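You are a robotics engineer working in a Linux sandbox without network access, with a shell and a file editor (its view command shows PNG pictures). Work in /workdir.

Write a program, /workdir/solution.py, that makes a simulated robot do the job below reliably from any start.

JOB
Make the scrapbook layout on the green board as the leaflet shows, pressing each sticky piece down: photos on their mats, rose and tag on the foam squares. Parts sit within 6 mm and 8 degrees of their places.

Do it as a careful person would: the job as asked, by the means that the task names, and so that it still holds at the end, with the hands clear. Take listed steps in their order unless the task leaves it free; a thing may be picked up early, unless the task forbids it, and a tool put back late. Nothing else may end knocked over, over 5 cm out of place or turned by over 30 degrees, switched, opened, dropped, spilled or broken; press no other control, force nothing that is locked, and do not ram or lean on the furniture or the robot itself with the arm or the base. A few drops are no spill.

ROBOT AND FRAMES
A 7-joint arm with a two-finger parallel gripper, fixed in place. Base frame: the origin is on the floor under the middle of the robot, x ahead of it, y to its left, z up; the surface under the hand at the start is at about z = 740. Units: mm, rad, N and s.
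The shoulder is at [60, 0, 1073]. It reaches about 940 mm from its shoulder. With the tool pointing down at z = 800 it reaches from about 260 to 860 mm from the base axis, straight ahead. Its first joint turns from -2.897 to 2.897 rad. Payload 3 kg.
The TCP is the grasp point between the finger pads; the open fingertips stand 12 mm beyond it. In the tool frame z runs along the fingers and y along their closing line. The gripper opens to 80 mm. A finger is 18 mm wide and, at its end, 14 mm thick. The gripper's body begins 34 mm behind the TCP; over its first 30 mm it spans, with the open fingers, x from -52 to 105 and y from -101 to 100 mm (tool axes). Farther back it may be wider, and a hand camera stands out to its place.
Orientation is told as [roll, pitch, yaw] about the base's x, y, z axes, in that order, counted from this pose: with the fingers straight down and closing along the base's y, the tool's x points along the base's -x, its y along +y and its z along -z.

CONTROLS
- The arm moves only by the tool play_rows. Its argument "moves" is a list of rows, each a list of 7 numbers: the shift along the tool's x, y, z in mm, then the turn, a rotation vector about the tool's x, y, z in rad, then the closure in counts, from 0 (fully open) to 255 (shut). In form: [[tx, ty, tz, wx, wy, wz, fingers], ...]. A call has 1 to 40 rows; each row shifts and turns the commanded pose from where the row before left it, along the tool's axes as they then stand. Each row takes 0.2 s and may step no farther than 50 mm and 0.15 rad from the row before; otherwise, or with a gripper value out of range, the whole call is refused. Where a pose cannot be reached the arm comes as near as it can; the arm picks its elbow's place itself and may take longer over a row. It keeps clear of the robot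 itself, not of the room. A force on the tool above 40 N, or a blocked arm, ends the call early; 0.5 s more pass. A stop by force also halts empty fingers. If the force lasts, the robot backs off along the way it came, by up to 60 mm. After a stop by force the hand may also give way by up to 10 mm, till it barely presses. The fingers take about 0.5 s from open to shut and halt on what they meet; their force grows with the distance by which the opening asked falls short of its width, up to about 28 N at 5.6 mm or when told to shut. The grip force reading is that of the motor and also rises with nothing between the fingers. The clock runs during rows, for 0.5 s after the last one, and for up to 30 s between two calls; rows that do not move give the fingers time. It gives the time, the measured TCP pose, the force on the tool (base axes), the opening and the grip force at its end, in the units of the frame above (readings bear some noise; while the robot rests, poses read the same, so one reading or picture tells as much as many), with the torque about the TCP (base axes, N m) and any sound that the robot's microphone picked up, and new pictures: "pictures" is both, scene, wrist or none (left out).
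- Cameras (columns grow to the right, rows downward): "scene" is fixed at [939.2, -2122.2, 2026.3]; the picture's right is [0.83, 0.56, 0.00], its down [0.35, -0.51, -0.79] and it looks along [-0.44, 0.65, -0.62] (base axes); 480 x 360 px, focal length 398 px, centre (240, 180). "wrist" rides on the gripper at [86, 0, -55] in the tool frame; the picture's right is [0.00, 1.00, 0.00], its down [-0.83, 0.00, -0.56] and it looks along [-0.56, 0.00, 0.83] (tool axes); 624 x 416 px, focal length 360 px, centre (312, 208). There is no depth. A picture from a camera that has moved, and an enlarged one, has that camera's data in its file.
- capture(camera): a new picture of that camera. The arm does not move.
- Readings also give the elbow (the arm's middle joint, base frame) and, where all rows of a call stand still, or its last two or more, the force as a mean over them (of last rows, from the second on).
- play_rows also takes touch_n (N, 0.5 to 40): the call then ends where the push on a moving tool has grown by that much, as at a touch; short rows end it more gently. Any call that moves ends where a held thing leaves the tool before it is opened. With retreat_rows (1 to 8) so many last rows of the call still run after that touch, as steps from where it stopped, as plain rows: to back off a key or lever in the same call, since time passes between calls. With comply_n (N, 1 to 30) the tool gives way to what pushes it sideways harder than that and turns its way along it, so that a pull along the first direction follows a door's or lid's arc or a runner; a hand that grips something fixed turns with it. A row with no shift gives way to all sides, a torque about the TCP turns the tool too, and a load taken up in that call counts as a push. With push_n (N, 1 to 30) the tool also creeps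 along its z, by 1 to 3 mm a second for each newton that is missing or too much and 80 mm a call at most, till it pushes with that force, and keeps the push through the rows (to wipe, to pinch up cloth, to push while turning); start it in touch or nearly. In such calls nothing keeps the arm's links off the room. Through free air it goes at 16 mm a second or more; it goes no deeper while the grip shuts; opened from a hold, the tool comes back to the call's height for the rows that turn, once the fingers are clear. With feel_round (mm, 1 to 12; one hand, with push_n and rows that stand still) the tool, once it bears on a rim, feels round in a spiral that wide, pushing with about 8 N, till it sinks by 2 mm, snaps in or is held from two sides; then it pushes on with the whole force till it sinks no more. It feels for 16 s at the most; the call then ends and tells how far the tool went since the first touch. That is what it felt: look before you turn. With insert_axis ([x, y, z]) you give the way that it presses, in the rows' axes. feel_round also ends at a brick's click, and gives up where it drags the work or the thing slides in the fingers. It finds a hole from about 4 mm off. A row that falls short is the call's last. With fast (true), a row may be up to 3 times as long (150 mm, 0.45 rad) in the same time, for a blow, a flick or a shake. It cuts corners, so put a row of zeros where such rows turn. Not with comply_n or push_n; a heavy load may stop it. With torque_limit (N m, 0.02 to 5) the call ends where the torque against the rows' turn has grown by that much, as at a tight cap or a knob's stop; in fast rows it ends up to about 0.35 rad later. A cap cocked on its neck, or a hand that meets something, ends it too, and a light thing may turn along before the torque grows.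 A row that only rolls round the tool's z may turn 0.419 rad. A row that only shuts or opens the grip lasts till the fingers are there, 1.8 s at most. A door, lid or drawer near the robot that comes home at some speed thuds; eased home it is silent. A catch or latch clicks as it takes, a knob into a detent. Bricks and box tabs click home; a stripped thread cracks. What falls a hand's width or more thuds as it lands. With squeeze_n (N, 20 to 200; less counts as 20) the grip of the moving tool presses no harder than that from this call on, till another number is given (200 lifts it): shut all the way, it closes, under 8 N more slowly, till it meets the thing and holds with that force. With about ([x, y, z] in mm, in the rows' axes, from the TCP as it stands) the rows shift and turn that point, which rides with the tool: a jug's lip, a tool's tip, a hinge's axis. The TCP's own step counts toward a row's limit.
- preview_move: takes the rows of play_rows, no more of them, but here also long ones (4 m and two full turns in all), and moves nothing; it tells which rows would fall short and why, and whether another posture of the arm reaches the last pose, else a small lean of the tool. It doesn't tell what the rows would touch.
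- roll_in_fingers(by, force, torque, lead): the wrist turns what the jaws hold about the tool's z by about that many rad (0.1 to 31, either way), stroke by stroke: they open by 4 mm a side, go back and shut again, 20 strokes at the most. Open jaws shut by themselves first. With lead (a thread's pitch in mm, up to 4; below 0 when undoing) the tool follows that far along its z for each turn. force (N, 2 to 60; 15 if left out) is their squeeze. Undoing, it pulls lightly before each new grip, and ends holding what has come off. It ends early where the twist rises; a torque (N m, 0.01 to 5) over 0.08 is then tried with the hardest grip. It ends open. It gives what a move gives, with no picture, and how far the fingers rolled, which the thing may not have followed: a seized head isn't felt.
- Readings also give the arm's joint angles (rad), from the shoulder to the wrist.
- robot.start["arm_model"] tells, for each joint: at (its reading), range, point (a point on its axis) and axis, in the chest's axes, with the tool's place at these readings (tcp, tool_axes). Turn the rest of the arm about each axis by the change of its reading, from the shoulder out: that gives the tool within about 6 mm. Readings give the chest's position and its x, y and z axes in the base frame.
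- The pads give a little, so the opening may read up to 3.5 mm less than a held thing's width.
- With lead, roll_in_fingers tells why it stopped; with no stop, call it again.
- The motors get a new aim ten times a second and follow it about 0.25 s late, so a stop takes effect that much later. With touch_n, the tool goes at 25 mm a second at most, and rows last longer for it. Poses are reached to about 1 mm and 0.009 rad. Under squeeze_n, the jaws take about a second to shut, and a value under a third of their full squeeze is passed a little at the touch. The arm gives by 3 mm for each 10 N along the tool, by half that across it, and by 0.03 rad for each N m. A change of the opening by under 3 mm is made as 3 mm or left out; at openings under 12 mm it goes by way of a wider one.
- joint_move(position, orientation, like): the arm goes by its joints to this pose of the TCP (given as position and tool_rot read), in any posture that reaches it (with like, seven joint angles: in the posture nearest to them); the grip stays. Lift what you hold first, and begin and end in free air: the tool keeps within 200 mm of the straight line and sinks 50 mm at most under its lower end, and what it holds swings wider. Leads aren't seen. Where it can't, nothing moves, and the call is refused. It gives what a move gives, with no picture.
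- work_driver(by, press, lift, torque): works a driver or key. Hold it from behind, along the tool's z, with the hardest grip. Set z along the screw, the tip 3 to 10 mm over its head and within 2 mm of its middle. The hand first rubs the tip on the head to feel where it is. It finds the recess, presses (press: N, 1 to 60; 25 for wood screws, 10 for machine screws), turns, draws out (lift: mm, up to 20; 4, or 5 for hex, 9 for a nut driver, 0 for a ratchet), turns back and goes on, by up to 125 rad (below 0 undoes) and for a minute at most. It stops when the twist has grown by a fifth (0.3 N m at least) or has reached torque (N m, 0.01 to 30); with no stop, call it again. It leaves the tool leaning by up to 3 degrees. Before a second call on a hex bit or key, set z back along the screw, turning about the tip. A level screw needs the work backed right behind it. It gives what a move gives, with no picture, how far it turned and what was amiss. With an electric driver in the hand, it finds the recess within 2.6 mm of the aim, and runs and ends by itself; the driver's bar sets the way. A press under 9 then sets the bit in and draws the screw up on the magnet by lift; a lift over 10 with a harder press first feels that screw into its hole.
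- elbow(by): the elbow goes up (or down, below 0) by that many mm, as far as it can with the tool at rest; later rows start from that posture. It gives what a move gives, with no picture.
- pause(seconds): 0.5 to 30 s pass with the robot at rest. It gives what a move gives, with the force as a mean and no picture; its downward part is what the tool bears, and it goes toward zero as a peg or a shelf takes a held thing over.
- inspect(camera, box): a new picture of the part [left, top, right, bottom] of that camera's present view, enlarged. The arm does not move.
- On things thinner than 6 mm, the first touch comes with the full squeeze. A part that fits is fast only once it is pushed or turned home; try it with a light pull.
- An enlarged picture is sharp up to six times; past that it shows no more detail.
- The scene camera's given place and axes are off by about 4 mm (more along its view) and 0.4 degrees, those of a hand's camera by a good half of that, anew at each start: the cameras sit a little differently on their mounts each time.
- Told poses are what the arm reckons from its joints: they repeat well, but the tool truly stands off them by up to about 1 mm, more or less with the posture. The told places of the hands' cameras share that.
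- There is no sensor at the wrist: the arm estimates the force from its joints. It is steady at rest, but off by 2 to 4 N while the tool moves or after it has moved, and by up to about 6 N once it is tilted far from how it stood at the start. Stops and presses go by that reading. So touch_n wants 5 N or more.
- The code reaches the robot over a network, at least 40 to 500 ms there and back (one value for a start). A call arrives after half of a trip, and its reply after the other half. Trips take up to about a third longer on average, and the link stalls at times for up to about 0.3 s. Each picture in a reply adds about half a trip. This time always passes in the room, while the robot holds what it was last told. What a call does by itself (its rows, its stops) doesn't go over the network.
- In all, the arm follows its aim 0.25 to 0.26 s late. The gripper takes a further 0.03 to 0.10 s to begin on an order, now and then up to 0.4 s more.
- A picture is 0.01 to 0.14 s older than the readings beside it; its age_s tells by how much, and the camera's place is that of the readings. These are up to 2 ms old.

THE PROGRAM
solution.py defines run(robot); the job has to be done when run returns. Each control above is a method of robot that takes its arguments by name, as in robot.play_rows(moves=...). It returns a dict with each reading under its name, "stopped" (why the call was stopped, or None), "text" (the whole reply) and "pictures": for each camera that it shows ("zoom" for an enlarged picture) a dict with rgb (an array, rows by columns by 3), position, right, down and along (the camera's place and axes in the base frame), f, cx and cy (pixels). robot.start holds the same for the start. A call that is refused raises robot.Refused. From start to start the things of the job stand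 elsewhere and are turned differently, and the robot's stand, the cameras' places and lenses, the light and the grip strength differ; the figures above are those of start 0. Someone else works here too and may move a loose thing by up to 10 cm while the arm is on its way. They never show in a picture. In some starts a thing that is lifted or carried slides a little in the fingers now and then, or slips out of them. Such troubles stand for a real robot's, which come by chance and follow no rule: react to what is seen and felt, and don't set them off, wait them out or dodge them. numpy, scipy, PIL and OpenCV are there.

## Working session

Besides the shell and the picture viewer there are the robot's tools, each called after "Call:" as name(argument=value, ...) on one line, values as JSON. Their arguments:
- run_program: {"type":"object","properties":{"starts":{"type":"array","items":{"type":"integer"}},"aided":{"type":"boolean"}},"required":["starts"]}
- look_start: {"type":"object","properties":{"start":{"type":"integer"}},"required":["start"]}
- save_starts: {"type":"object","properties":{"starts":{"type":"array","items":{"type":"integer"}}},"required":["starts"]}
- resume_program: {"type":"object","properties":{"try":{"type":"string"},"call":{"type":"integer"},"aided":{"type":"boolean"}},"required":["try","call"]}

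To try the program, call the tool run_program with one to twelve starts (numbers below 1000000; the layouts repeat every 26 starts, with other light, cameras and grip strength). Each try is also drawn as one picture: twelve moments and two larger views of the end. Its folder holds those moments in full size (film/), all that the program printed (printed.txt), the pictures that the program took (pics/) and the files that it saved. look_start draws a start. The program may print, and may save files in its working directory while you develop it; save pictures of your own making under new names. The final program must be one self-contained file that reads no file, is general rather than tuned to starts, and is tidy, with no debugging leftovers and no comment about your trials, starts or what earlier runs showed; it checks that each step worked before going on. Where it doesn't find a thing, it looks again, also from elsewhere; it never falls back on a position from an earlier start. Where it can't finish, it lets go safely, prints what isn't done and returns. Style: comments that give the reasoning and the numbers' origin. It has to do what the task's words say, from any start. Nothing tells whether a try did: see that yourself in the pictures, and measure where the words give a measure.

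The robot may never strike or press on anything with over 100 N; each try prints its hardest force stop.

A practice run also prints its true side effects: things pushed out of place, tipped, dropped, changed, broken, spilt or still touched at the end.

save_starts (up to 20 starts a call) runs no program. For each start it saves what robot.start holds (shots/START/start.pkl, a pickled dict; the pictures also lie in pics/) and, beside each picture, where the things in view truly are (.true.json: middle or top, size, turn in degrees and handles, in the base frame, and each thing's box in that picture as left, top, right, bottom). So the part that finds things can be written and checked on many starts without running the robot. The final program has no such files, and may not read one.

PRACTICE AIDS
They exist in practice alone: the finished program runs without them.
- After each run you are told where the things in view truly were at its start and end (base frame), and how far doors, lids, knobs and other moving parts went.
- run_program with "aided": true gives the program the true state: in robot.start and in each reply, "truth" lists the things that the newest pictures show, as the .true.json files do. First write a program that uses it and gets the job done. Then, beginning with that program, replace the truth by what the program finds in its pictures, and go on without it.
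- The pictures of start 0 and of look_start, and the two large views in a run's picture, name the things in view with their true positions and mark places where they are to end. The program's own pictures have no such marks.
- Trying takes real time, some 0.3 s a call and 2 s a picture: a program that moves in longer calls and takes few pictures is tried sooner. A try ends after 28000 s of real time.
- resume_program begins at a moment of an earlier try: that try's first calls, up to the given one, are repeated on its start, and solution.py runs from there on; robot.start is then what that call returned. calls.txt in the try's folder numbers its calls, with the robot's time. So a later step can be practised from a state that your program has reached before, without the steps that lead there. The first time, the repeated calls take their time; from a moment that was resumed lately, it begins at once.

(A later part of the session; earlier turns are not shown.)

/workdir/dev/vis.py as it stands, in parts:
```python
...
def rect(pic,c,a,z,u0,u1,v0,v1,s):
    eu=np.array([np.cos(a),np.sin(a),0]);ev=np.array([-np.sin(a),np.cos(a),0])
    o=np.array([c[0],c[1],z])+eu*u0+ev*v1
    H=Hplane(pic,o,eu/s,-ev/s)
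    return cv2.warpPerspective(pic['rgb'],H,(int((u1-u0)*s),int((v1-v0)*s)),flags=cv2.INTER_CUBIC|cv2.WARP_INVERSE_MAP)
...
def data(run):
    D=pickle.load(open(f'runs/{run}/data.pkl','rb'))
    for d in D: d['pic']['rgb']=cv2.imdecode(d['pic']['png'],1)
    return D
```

View /workdir/pics/a.png

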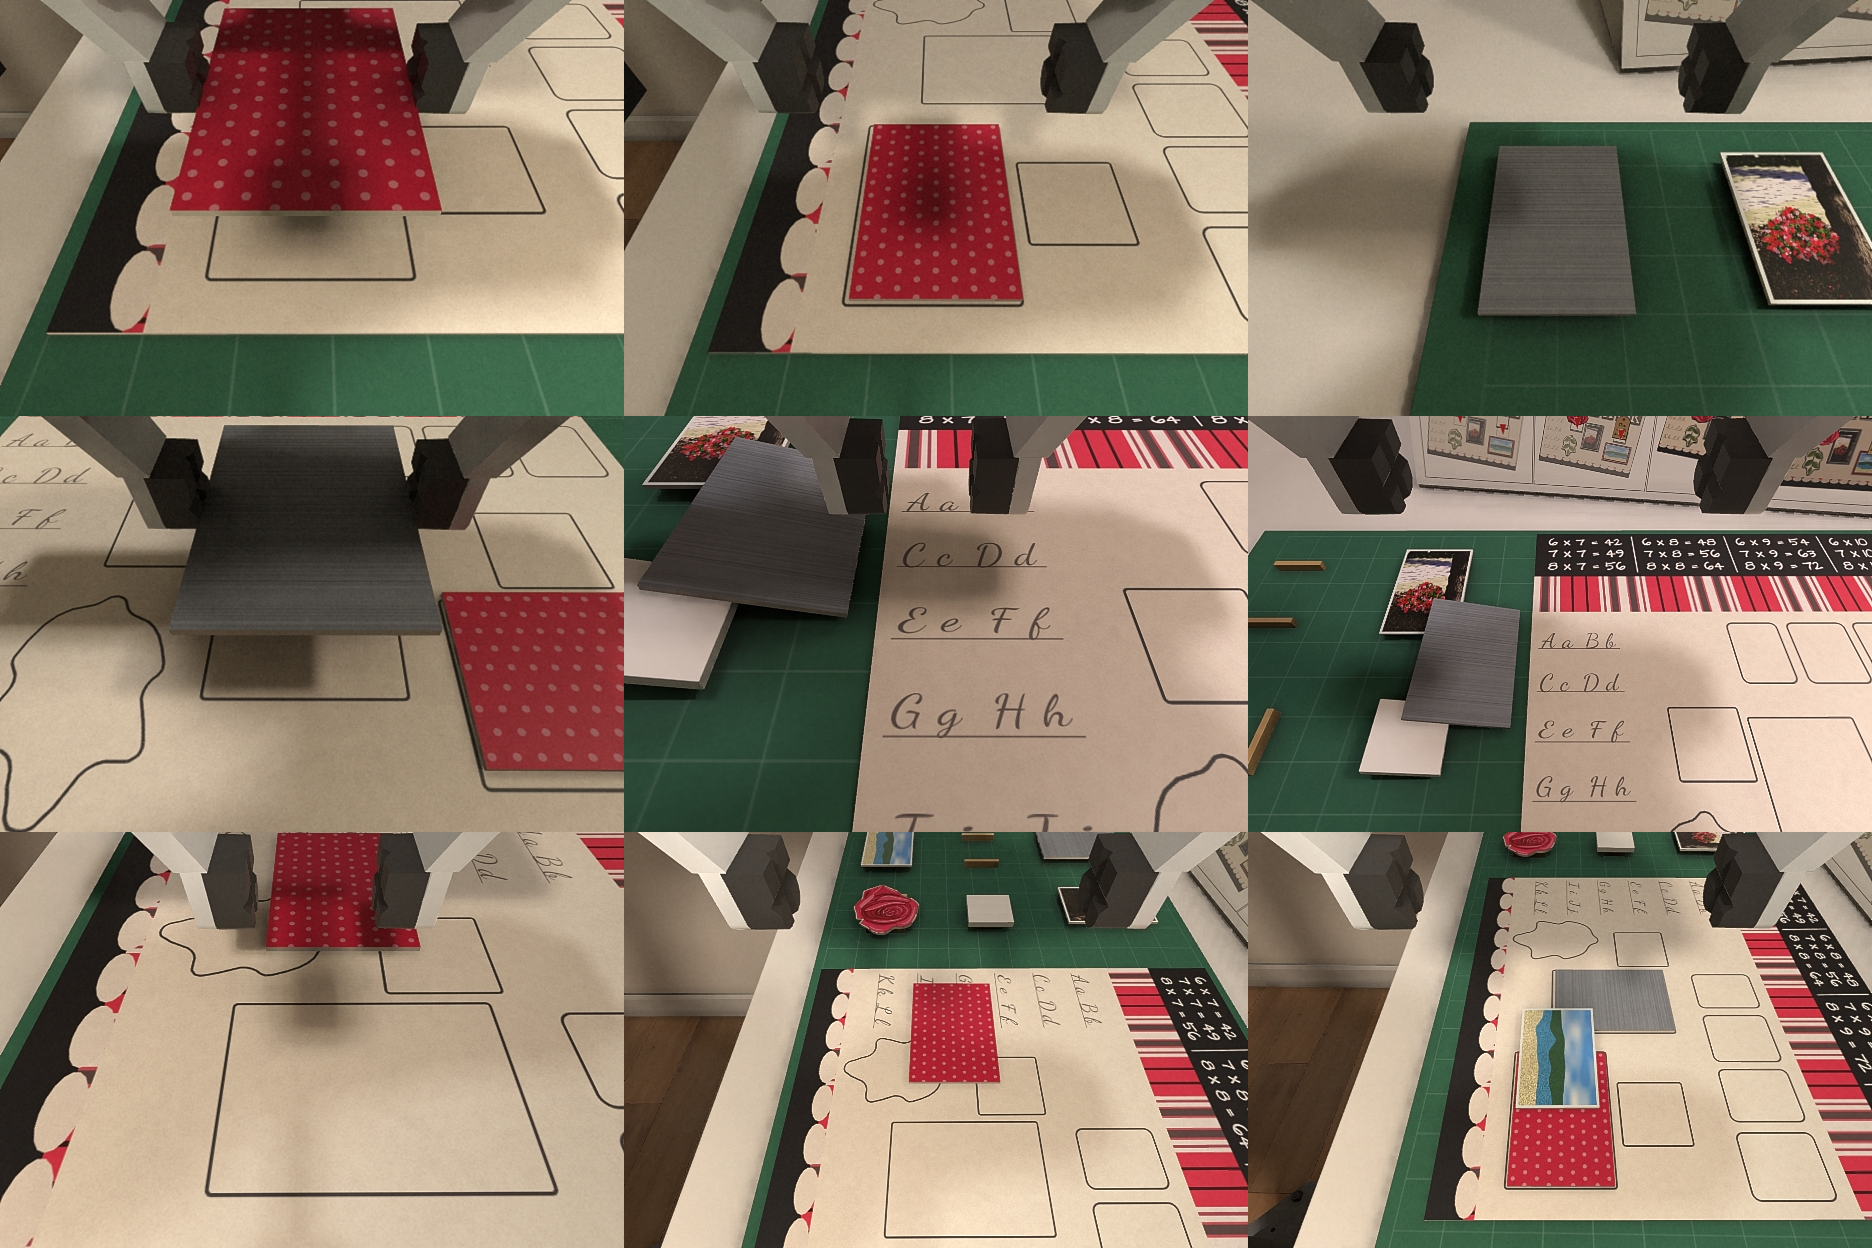

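View /workdir/pics/b.png

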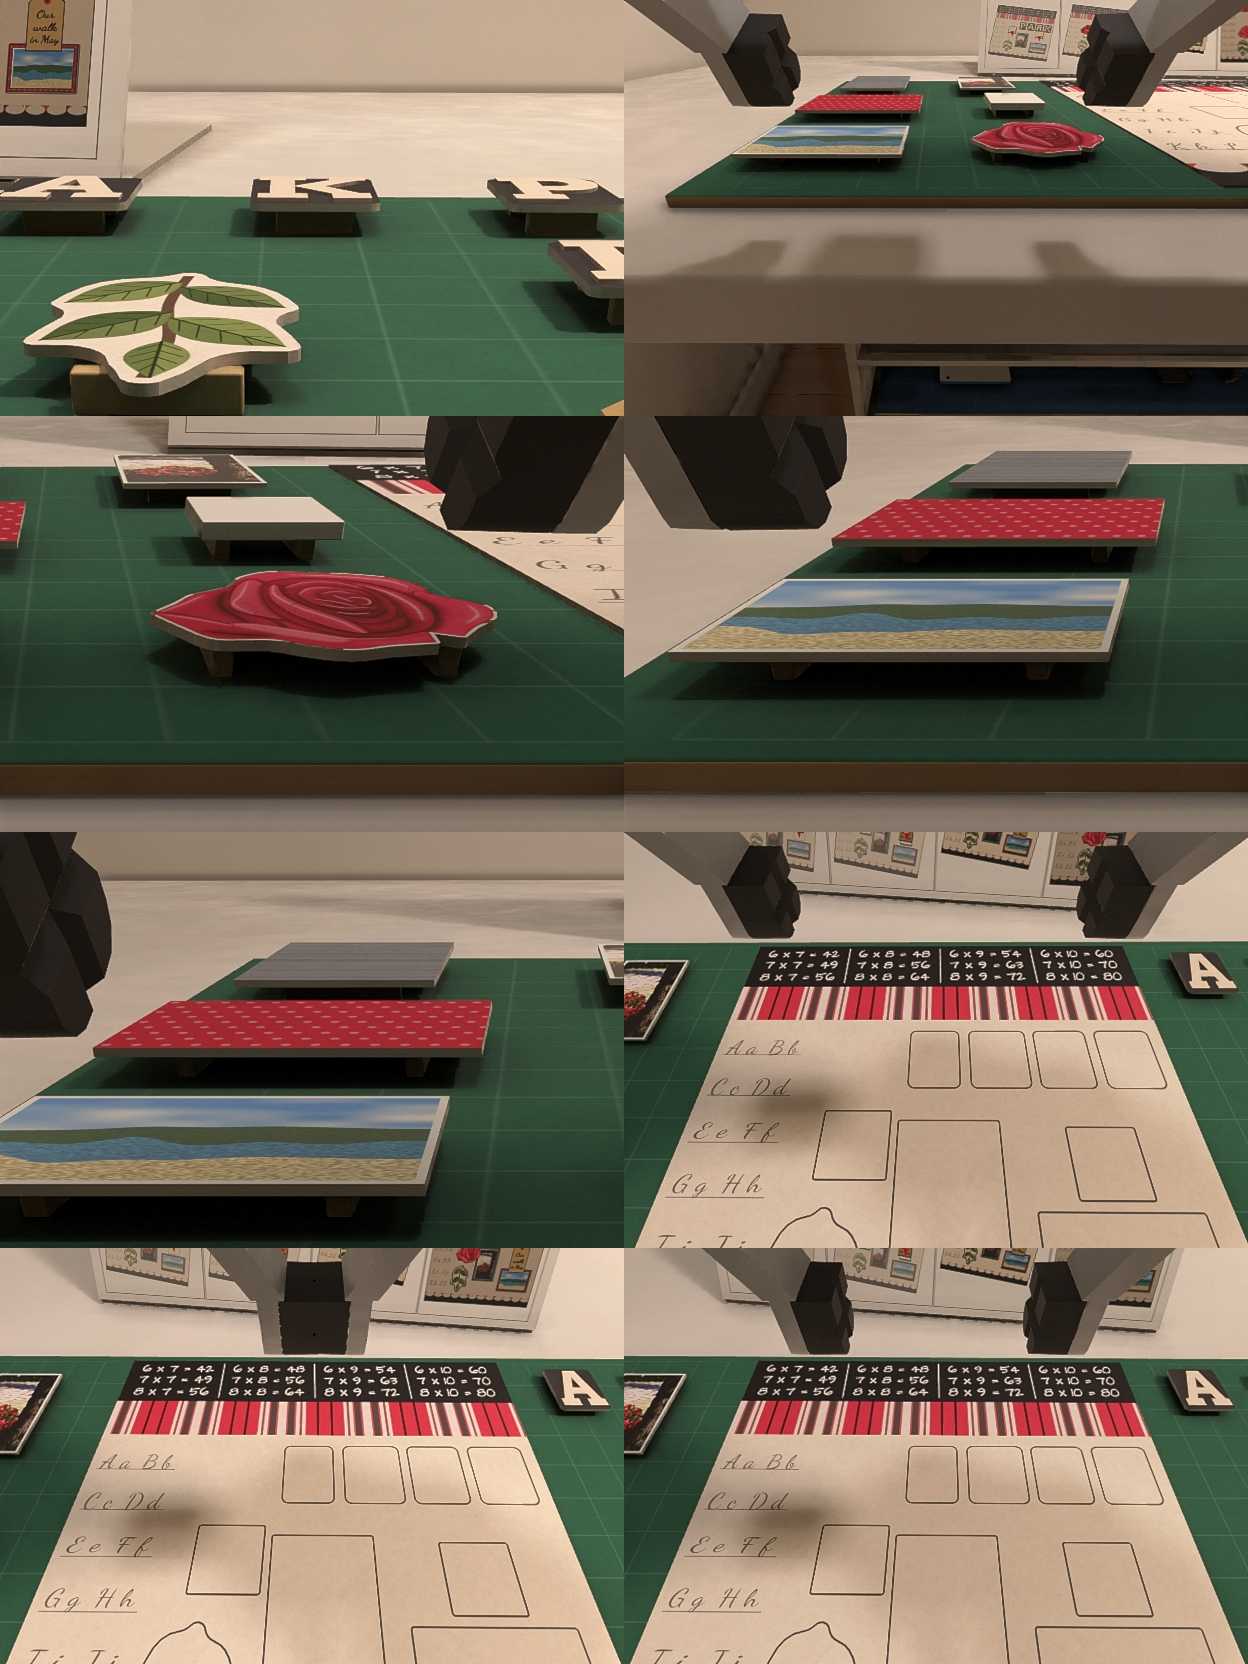

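```bash
cd /workdir && ls -la . dev runs | head -80 && cat dev/vis.py dev/base.py dev/aid.py dev/layouts.py dev/mos.py
```

```text
.:
total 48
drwxr-xr-x  7 agent agent 4096 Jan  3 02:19 .
drwxr-xr-x 22 root  root  4096 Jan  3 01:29 ..
drwxr-xr-x  2 agent agent 4096 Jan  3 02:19 dev
drwxr-xr-x  2 agent agent 4096 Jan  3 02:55 pics
drwxr-xr-x 23 agent agent 4096 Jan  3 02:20 runs
drwxr-xr-x 28 agent agent 4096 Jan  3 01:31 shots
-rw-r--r--  1 agent agent 9578 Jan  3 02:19 solution.py
drwxr-xr-x  3 agent agent 4096 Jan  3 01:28 start0
-rw-r--r--  1 agent agent 1382 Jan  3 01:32 tmp_show.py

dev:
total 44
drwxr-xr-x 2 agent agent 4096 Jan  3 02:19 .
drwxr-xr-x 7 agent agent 4096 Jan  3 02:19 ..
-rw-r--r-- 1 agent agent 3419 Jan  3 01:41 aid.py
-rw-r--r-- 1 agent agent 9578 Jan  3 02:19 aided2.py
-rw-r--r-- 1 agent agent 1126 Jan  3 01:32 base.py
-rw-r--r-- 1 agent agent  918 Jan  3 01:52 boards.py
-rw-r--r-- 1 agent agent 1011 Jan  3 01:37 layouts.py
-rw-r--r-- 1 agent agent  455 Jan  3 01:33 mos.py
-rw-r--r-- 1 agent agent  919 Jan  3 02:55 vis.py

runs:
total 92
drwxr-xr-x 23 agent agent 4096 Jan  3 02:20 .
drwxr-xr-x  7 agent agent 4096 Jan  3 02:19 ..
drwxr-xr-x  3 agent agent 4096 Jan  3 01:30 002_start1
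drwxr-xr-x  4 agent agent 4096 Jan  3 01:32 004_start0
drwxr-xr-x  4 agent agent 4096 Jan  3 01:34 005_start0
drwxr-xr-x  4 agent agent 4096 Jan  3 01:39 006_start0
drwxr-xr-x  4 agent agent 4096 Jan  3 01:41 007_start0
drwxr-xr-x  4 agent agent 4096 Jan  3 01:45 008_start0
drwxr-xr-x  4 agent agent 4096 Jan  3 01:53 009_start1
drwxr-xr-x  4 agent agent 4096 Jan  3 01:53 009_start2
drwxr-xr-x  4 agent agent 4096 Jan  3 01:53 009_start3
drwxr-xr-x  4 agent agent 4096 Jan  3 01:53 009_start4
drwxr-xr-x  4 agent agent 4096 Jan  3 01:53 009_start5
drwxr-xr-x  4 agent agent 4096 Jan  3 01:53 009_start6
drwxr-xr-x  4 agent agent 4096 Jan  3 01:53 009_start7
drwxr-xr-x  4 agent agent 4096 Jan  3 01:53 009_start8
drwxr-xr-x  4 agent agent 4096 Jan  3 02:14 010_start0
drwxr-xr-x  4 agent agent 4096 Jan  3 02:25 011_start1
drwxr-xr-x  4 agent agent 4096 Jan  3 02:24 011_start12
drwxr-xr-x  4 agent agent 4096 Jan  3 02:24 011_start2
drwxr-xr-x  4 agent agent 4096 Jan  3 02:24 011_start25
drwxr-xr-x  4 agent agent 4096 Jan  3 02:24 011_start6
drwxr-xr-x  4 agent agent 4096 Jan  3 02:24 011_start8
import numpy as np,cv2,json,glob
def load(f):
    p=json.load(open(f.replace('.png','.json')))
    for k in('position','right','down','along'): p[k]=np.array(p[k],float)
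    p['rgb']=cv2.imread(f)[...,::-1].copy(); return p
def Hplane(pic,o,ex,ey):
    M=np.array([pic['right'],pic['down'],pic['along']])
    K=np.array([[pic['f'],0,pic['cx']-0.5],[0,pic['f'],pic['cy']-0.5],[0,0,1]])
    return K@M@np.column_stack([ex,ey,np.array(o)-pic['position']])
def rect(pic,c,a,z,u0,u1,v0,v1,s):
    eu=np.array([np.cos(a),np.sin(a),0]);ev=np.array([-np.sin(a),np.cos(a),0])
    o=np.array([c[0],c[1],z])+eu*u0+ev*v1
    H=Hplane(pic,o,eu/s,-ev/s)
    return cv2.warpPerspective(pic['rgb'],H,(int((u1-u0)*s),int((v1-v0)*s)),flags=cv2.INTER_CUBIC|cv2.WARP_INVERSE_MAP)
import pickle
def data(run):
    D=pickle.load(open(f'runs/{run}/data.pkl','rb'))
    for d in D: d['pic']['rgb']=cv2.imdecode(d['pic']['png'],1)
    return D
import numpy as np, cv2, json, pickle
from scipy.spatial.transform import Rotation as Rot
R0=np.diag([-1.,1.,-1.])
def rot_of(rpy): return Rot.from_euler('xyz',rpy).as_matrix()@R0
def Rz(a): return Rot.from_euler('z',a).as_matrix()
class Arm:
    def __init__(s,robot):
        s.r=robot; s.last=robot.start; s.grip=0; s.sync()
    def sync(s):
        s.p=np.array(s.last['position'],float); s.R=rot_of(s.last['tool_rot'])
    def rows(s,p,R,step=45,turn=0.14):
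        p=np.array(p,float)
        rv=Rot.from_matrix(s.R.T@R).as_rotvec()
        n=max(1,int(np.ceil(np.linalg.norm(p-s.p)/step)),int(np.ceil(np.linalg.norm(rv)/turn)))
        out=[];Rc=s.R
        for i in range(n):
            out.append([*map(float,Rc.T@((p-s.p)/n)),*map(float,rv/n),int(s.grip)])
            Rc=Rc@Rot.from_rotvec(rv/n).as_matrix()
        s.p=p;s.R=R
        return out
    def play(s,rows,**k):
        s.last=s.r.play_rows(moves=rows,**k)
        if s.last['stopped']: print('STOP',s.last['stopped']); s.sync()
        return s.last
    def go(s,p,R=None,step=45,**k):
        return s.play(s.rows(p,s.R if R is None else R,step),**k)
np.set_printoptions(suppress=True,precision=1)
def cnt(gap): return int(np.clip(round(255*(1-gap/80.)),0,255))
# name: home, target, size, thick, base, axis
P={'red photo mat':((-325,-15),(94,-82),(84,58),2,0,1),'grey photo mat':((-330,90),(5,-45),(58,84),2,0,0),
'lake photo':((-325,-110),(94,-82),(76,50),2,2,1),'azalea photo':((-225,90),(5,-45),(50,76),2,2,0),
'leaf sprig':((240,-20),(-62,-86),(45,69),2,0,0),
'letter p tile':((335,115),(-4,42),(31,42),3,0,0),'letter a tile':((200,115),(39,42),(36,42),3,0,0),'letter r tile':((335,25),(82,42),(33,42),3,0,0),'letter k tile':((268,115),(125,42),(34,42),3,0,0),
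'foamL':((-215,-15),(-50,-16),(38,38),5,0,1),'foamR':((215,-115),(94,-26),(38,38),5,0,0),
'journaling tag':((325,-90),(94,-26),(44,70),2,5,0),'chipboard rose':((-220,-105),(-50,-16),(68,57),2,5,1)}
class X:
    def __init__(s,robot,c,a):
        s.robot=robot; s.A=Arm(robot); s.c=np.array([*c,0.]); s.a=np.radians(a); s.B=Rz(s.a); s.page=np.zeros(2); s.pa=0
    def W(s,u,v,z): return s.c+s.B@np.array([u,v,z])
    def ori(s,yaw=0,pitch=0): return Rz(s.a+np.pi/2+yaw)@Rot.from_euler('y',pitch).as_matrix()@R0
    def go(s,u,v,z,yaw=None,pitch=0,**k): return s.A.go(s.W(u,v,z),None if yaw is None else s.ori(yaw,pitch),**k)
    def st(s,tag,r): print(tag,'p',(s.B.T@(np.array(r['position'])-s.c)).round(1),'F',r['contact_force'],'gap',r['finger_gap'],r['gripper_force'],(r['stopped'] or '')[:50],'t',r['time_s'], [l for l in r['text'].split('\n') if 'ound' in l])
    def tr(s,r,name):
        if name.startswith('foam'): name='large foam square'
        for t in r['truth']:
            if t['name'] in (name,'facing page'):
                p=(s.B.T@(np.array(t['centre'])-s.c)).round(1)
                if t['name']=='facing page': s.page=p[:2]
                print('   TRUE',t['name'],p,t['yaw']-round(np.degrees(s.a)),t['tilt'],t['foot_top_z'],{k:v for k,v in t.items() if k not in('name','centre','yaw','tilt','size','foot_top_z','box')})
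    def hold(s,g,n=3,**k):
        s.A.grip=g; return s.A.play([[0,0,0,0,0,0,g]]*n,**k)
    def move(s,n,dip=1.5,lift=0.7,ax=None,pics=True,floor=None):
        h,t,sz,th,base,ax0=P[n]; ax=ax0 if ax is None else ax; w=sz[ax]; yaw=ax*np.pi/2
        pk=dict(pictures='wrist') if pics else {}
        s.A.grip=cnt(w+12)
        r=s.go(*h,820,yaw,**pk)
        s.go(*h,753+12.2-dip)
        r=s.hold(255,squeeze_n=20); s.st(n+' shut',r)
        r=s.go(*h,790)
        t=np.array(t)+s.page
        r=s.go(*t,790,**pk); s.st('over',r); s.tr(r,n)
        z=759.7+lift+(base if floor is None else floor); s.go(*t,z+3); r=s.go(*t,z); s.st('low',r)
        r=s.hold(cnt(w+6));s.st('open',r)
        r=s.go(*t,810,**pk); s.tr(r,n)
    def press(s,n,F,dwell=2,off=(0,0),pics=True):
        h,t,sz,th,base,ax=P[n]; t=np.array(t)+s.page+off
        s.A.grip=255
        s.go(*t,800); z=759.7+base+th
        s.go(*t,z+3)
        s.go(*t,z-F/2.5,step=2); r=s.hold(255,dwell); s.st('press %g'%F,r)
        r=s.go(*t,z+3,step=3); s.st('release',r)
        r=s.go(*t,810,**(dict(pictures='wrist') if pics else {})); s.tr(r,n)
    def shove(s,n,d,by=4):
        h,t,sz,th,base,ax=P[n]; t=np.array(t)+s.page; d=np.array(d); e=abs(d@sz)/2+14
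        s.A.grip=255
        s.go(*(t-d*(e+4)),800); s.go(*(t-d*(e+4)),760.2+base)
        r=s.go(*(t-d*(e-by)),760.2+base,step=2); s.st('shove',r)
        s.go(*(t-d*(e+4)),760.2+base)
        r=s.go(*t,810,pictures='wrist'); s.tr(r,n)
import json,pickle,numpy as np
HOME={'grey photo mat':(-330,90),'azalea photo':(-225,90),'red photo mat':(-325,-15),'lake photo':(-325,-110),'journaling tag':(325,-90),'leaf sprig':(240,-20),'letter p tile':(335,115),'letter a tile':(200,115),'letter r tile':(335,25),'letter k tile':(268,115),'chipboard rose':(-220,-105)}
def board(s):
    T={}
    for c in ('scene','wrist'):
        for t in json.load(open(f'shots/{s%26}/pics/000_{c}.true.json'))['things']: T[t['name']]=t
    a=np.radians(T['leaf sprig']['yaw']); R=np.array([[np.cos(a),-np.sin(a)],[np.sin(a),np.cos(a)]])
    c=np.mean([np.array(T[n]['centre'][:2])-R@h for n,h in HOME.items() if n in T],0)
    return c,a,R,T
if __name__=='__main__':
  for s in range(26):
    c,a,R,T=board(s)
    d={n:np.linalg.norm(c+R@h-[60,0]) for n,h in HOME.items()}
    print(s,c.round(1),np.degrees(a),T['leaf sprig']['centre'][2],[(n[:9],int(v)) for n,v in d.items() if v>770], 'min',int(min(d.values())), 'page near',int(np.linalg.norm(c+R@[0,-120]-[60,0])))
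import sys,cv2,numpy as np
# usage: mos.py out cols rot files...
out,cols,rot=sys.argv[1],int(sys.argv[2]),int(sys.argv[3])
ims=[cv2.imread(f) for f in sys.argv[4:]]
h=max(i.shape[0] for i in ims);w=max(i.shape[1] for i in ims)
ims=[cv2.copyMakeBorder(i[::-1,::-1] if rot else i,0,h-i.shape[0],0,w-i.shape[1],0) for i in ims]
while len(ims)%cols: ims.append(ims[0]*0)
cv2.imwrite(out,np.vstack([np.hstack(ims[i:i+cols]) for i in range(0,len(ims),cols)]))
```

```bash
cd /workdir && cat dev/aided2.py
```

```text
import numpy as np, cv2, json, pickle
from scipy.spatial.transform import Rotation as Rot
R0=np.diag([-1.,1.,-1.])
def rot_of(rpy): return Rot.from_euler('xyz',rpy).as_matrix()@R0
def Rz(a): return Rot.from_euler('z',a).as_matrix()
class Arm:
    def __init__(s,robot):
        s.r=robot; s.last=robot.start; s.grip=0; s.sync()
    def sync(s):
        s.p=np.array(s.last['position'],float); s.R=rot_of(s.last['tool_rot'])
    def rows(s,p,R,step=45,turn=0.14):
        p=np.array(p,float)
        rv=Rot.from_matrix(s.R.T@R).as_rotvec()
        n=max(1,int(np.ceil(np.linalg.norm(p-s.p)/step)),int(np.ceil(np.linalg.norm(rv)/turn)))
        out=[];Rc=s.R
        for i in range(n):
            out.append([*map(float,Rc.T@((p-s.p)/n)),*map(float,rv/n),int(s.grip)])
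            Rc=Rc@Rot.from_rotvec(rv/n).as_matrix()
        s.p=p;s.R=R
        return out
    def play(s,rows,**k):
        s.last=s.r.play_rows(moves=rows,**k)
        if s.last['stopped']: s.sync()
        return s.last
    def go(s,p,R=None,step=45,**k):
        return s.play(s.rows(p,s.R if R is None else R,step),**k)
np.set_printoptions(suppress=True,precision=1)
def cnt(gap): return int(np.clip(round(255*(1-gap/80.)),0,255))
# name: home, target, size, thick, base, axis
P={'red photo mat':((-325,-15),(94,-82),(84,58),2,0,1),'grey photo mat':((-330,90),(5,-45),(58,84),2,0,0),
'lake photo':((-325,-110),(94,-82),(76,50),2,2,1),'azalea photo':((-225,90),(5,-45),(50,76),2,2,0),
'leaf sprig':((240,-20),(-62,-86),(45,69),2,0,0),
'letter p tile':((335,115),(-4,42),(31,42),3,0,0),'letter a tile':((200,115),(39,42),(36,42),3,0,0),'letter r tile':((335,25),(82,42),(33,42),3,0,0),'letter k tile':((268,115),(125,42),(34,42),3,0,0),
'foamL':((-215,-15),(-50,-16),(38,38),5,0,1),'foamR':((215,-115),(94,-26),(38,38),5,0,0),
'journaling tag':((325,-90),(94,-26),(44,70),2,5,0),'chipboard rose':((-220,-105),(-50,-16),(68,57),2,5,1)}
class X:
    def __init__(s,robot,c,a):
        s.robot=robot; s.A=Arm(robot); s.c=np.array([*c,0.]); s.a=np.radians(a); s.B=Rz(s.a); s.page=np.zeros(2); s.pa=0
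    def W(s,u,v,z): return s.c+s.B@np.array([u,v,z])
    def ori(s,yaw=0,pitch=0): return Rz(s.a+np.pi/2+yaw)@Rot.from_euler('y',pitch).as_matrix()@R0
    def go(s,u,v,z,yaw=None,pitch=0,**k): return s.A.go(s.W(u,v,z),None if yaw is None else s.ori(yaw,pitch),**k)
    def st(s,tag,r): print(tag,'p',(s.B.T@(np.array(r['position'])-s.c)).round(1),'F',r['contact_force'],'gap',r['finger_gap'],r['gripper_force'],(r['stopped'] or '')[:50],'t',r['time_s'], [l for l in r['text'].split('\n') if 'ound' in l])
    def tr(s,r,name):
        if name.startswith('foam'): name='large foam square'
        for t in r['truth']:
            if t['name'] in (name,'facing page'):
                p=(s.B.T@(np.array(t['centre'])-s.c)).round(1)
                if t['name']=='facing page': s.page=p[:2]
                print('   TRUE',t['name'],p,t['yaw']-round(np.degrees(s.a)),t['tilt'],t['foot_top_z'],{k:v for k,v in t.items() if k not in('name','centre','yaw','tilt','size','foot_top_z','box')})
    def hold(s,g,n=3,**k):
        s.A.grip=g; return s.A.play([[0,0,0,0,0,0,g]]*n,**k)
    def move(s,n,dip=1.5,lift=0.7,ax=None,pics=True,floor=None):
        h,t,sz,th,base,ax0=P[n]; ax=ax0 if ax is None else ax; w=sz[ax]; yaw=ax*np.pi/2
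        pk=dict(pictures='wrist') if pics else {}
        s.A.grip=cnt(w+12)
        r=s.go(*h,820,yaw,**pk)
        s.go(*h,753+12.2-dip)
        r=s.hold(255,squeeze_n=20); s.st(n+' shut',r)
        r=s.go(*h,790)
        t=np.array(t)+s.page
        r=s.go(*t,790,**pk); s.st('over',r); s.tr(r,n)
        z=759.7+lift+(base if floor is None else floor); s.go(*t,z+3); r=s.go(*t,z); s.st('low',r)
        r=s.hold(cnt(w+6));s.st('open',r)
        r=s.go(*t,810,**pk); s.tr(r,n)
    def press(s,n,F,dwell=2,off=(0,0),pics=True):
        h,t,sz,th,base,ax=P[n]; t=np.array(t)+s.page+off
        s.A.grip=255
        s.go(*t,800); z=759.7+base+th
        s.go(*t,z+3)
        s.go(*t,z-F/2.5,step=2); r=s.hold(255,dwell); s.st('press %g'%F,r)
        r=s.go(*t,z+3,step=3); s.st('release',r)
        r=s.go(*t,810,**(dict(pictures='wrist') if pics else {})); s.tr(r,n)
    def shove(s,n,d,by=4):
        h,t,sz,th,base,ax=P[n]; t=np.array(t)+s.page; d=np.array(d); e=abs(d@sz)/2+14
        s.A.grip=255
        s.go(*(t-d*(e+4)),800); s.go(*(t-d*(e+4)),760.2+base)
        r=s.go(*(t-d*(e-by)),760.2+base,step=2); s.st('shove',r)
        s.go(*(t-d*(e+4)),760.2+base)
        r=s.go(*t,810,pictures='wrist'); s.tr(r,n)
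BOARDS= {(393, 398): ([339.5, 410.1], -45), (400, 275): ([339.5, 339.4], -45), (238, 334): ([580.0, 200.0], -90), (401, -157): ([480.0, 150.0], -90), (209, 473): ([480.0, 200.0], -90), (355, 432): ([339.5, 480.9], -45), (99, 536): ([304.1, 516.2], -45), (440, 205): ([445.5, 445.4], -45), (205, 394): ([530.0, 150.0], -90), (502, 62): ([445.5, 445.5], -45), (197, 474): ([410.2, 480.9], -45), (367, 102): ([445.5, 445.5], -45), (294, 458): ([480.0, 100.0], -90), (470, 121): ([530.0, 150.0], -90), (-65, 442): ([304.0, 445.6], -45), (488, 183): ([304.2, 445.4], -45), (401, 273): ([410.2, 480.9], -45), (402, 237): ([410.1, 480.9], -45), (364, 425): ([410.2, 480.9], -45), (496, 195): ([580.0, 200.0], -90), (344, 378): ([304.1, 516.1], -45), (460, 149): ([480.0, 150.0], -90), (460, 168): ([374.7, 374.9], -45), (393, 284): ([339.5, 480.9], -45), (527, 152): ([580.0, 200.0], -90), (-55, 482): ([339.6, 410.0], -45)}
def run(robot):
    p=np.array(robot.start['position'][:2])
    c,a=BOARDS[min(BOARDS,key=lambda k:np.linalg.norm(p-k))]
    x=X(robot,c,a); A=x.A; DATA=[]
    known={}
    for n in P: known[n]=np.array([*P[n][0],753+P[n][3]/2,0,0.])
    known['facing page']=np.array([0,0,747,0,0.]); known['green project board']=np.array([0,0,746,0,0.])
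    def upd(r,quiet=None):
        for t in r['truth']:
            if 'yaw' not in t: continue
            q=np.array([*(x.B.T@(np.array(t['centre'])-x.c)),(t['yaw']-a+180)%360-180,t['tilt']]); n=t['name']
            if n=='large foam square':
                n=min(('foamL','foamR'),key=lambda k:np.linalg.norm(known[k][:2]-q[:2]) if k!=quiet else min(np.linalg.norm(known[k][:2]-q[:2]),np.linalg.norm(P[k][1]-q[:2])))
            if n in known and n!=quiet and np.abs(q-known[n]).max()>2.9: print('  MOVED',n,known[n],'->',q,'t',r['time_s'])
            known[n]=q
    def go(*aa,quiet=None,tag=None,**k):
        if tag: k['pictures']='wrist'
        r=x.go(*aa,**k)
        if tag:
            upd(r,quiet); pic=dict(r['pictures']['wrist']); pic['png']=cv2.imencode('.png',pic.pop('rgb'))[1]
            DATA.append(dict(tag=tag,pic=pic,truth=r['truth'],position=r['position'],tool_rot=r['tool_rot'],gap=r['finger_gap'],known={k:v.copy() for k,v in known.items()},board=(c,a)))
        if r['stopped']:
            if 'touch_n' not in k: x.st('   at',r)
        else: A.p=A.p+0.6*(np.array(r['position'])-A.p)
        return r
    try:
      for u in (-230,0,230): go(u,-70,1030,0,0.3,tag=('survey',u))
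      go(20,-20,900,0,0,tag=('cal',0)); go(20,-20,900,np.pi/2,0,tag=('cal',1))
      for n in P:
        h,t,sz,th,base,ax=P[n]; w=sz[ax]
        for attempt in range(4):
            A.grip=cnt(w+12)
            q=known[n].copy()
            pitch=-0.17 if np.linalg.norm(x.W(*q[:2],0)[:2]-[60,0])>785 else 0
            yaw=ax*np.pi/2
            go(*q[:2],830,yaw+np.radians(q[3]),pitch,tag=('pick',n))
            if np.linalg.norm(q[:2]-known[n][:2])>2.5: continue
            bottom=q[2]-th/2
            z=max(bottom+12.2-(2 if th<5 else 0),759.9)+9*abs(pitch)
            off=np.array([0,12*pitch])
            go(*(q[:2]+off),z+3); go(*(q[:2]+off),z)
            r=x.hold(255 if th<5 else cnt(32),squeeze_n=200)
            if abs(r['finger_gap']-(w-1 if th<5 else 32))>2: x.st('odd grip '+n,r)
            t0=r['time_s']
            r=go(*q[:2],780,step=10)
            if not r['stopped']:
                pg=known['facing page']; tt=pg[:2]+Rz(np.radians(pg[3]))[:2,:2]@t
                r=go(*(tt+off),780,yaw+np.radians(pg[3]),pitch,tag=('over',n),quiet=n,step=25)
            if r['stopped'] or r['finger_gap']<10:
                A.grip=0; here=(x.B.T@(A.p-x.c))[:2]
                go(*here,880,tag=('lost',n),quiet=n); print('LOST',n,known[n],'after',round(r['time_s']-t0,1),'s from',q[:2],'hand',here)
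                go(*known[n][:2],840,0,0,tag=('lost',n),quiet=n); go(*known[n][:2],840,np.pi/2,0,tag=('lost',n),quiet=n)
                if known[n][4]>3 or abs(known[n][3])>40:
                    print('give up',n); break
                continue
            e=known[n]
            if np.linalg.norm(e[:2]-tt)>2.5 or abs(e[3]-pg[3])>1.5 or e[4]>1.5 or abs(e[2]-(780-z+q[2]))>2: print('  SLID',n,e,'want',tt,780-z+q[2])
            pg=known['facing page']; t2=pg[:2]+Rz(np.radians(pg[3]))[:2,:2]@t
            tt=tt+(t2-e[:2])
            floor=3 if n[:8] in('letter a','letter r','letter k') else 3.5 if base==5 else base
            go(*(tt+off),763.5+floor+9*abs(pitch)); go(*(tt+off),760.6+floor+9*abs(pitch))
            x.hold(cnt(w+6))
            go(*t2,820,yaw,0,tag=('set',n),quiet=n)
            err=known[n][:2]-t2
            if np.linalg.norm(err)>2.5 or abs(known[n][3]-pg[3])>2: print(n,'placed',err,known[n][2:])
            x.page=pg[:2]; A.grip=255
            zz=759.7+base+th
            go(*t2,zz+20); x.hold(255,3)
            go(*t2,zz+3); go(*t2,zz-4,step=2); go(*t2,zz+25,step=8)
            break
      A.grip=0
      go(0,-70,1030,0,0.3,tag=('end',0))
      print('page',known['facing page'])
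    finally:
      pickle.dump(DATA,open('data.pkl','wb'))
```

```bash
cd /workdir && sed -i 's/(int((u1-u0)\*s),int((v1-v0)\*s))/(int(round((u1-u0)*s)),int(round((v1-v0)*s)))/' dev/vis.py && cat > dev/crop1.py <<'E'
import sys; sys.path.insert(0,'dev')
from vis import *
TH={'red':2,'grey':2,'lake':2,'azalea':2,'leaf':2,'letter':3,'foamL':5,'foamR':5,'journaling':2,'chipboard':2}
D=data('011_start8'); ims=[]
for d in D:
    if d['tag'][0]=='pick':
        n=d['tag'][1]; q=d['known'][n]; c,a=d['board']; a=np.radians(a)
        th=TH[n.split()[0]]
        im=rect(d['pic'],c,a,753+th,q[0]-48,q[0]+48,q[1]-48,q[1]+48,4)
        cv2.putText(im,n,(3,14),0,0.5,(255,255,0),1); ims.append(im)
print(len(ims))
ims=ims[:13]
while len(ims)%4: ims.append(ims[0]*0)
cv2.imwrite('pics/crops_a.png',np.vstack([np.hstack(ims[i:i+4]) for i in range(0,len(ims),4)])[...,::-1])
E
python dev/crop1.py
```

```text
13
```

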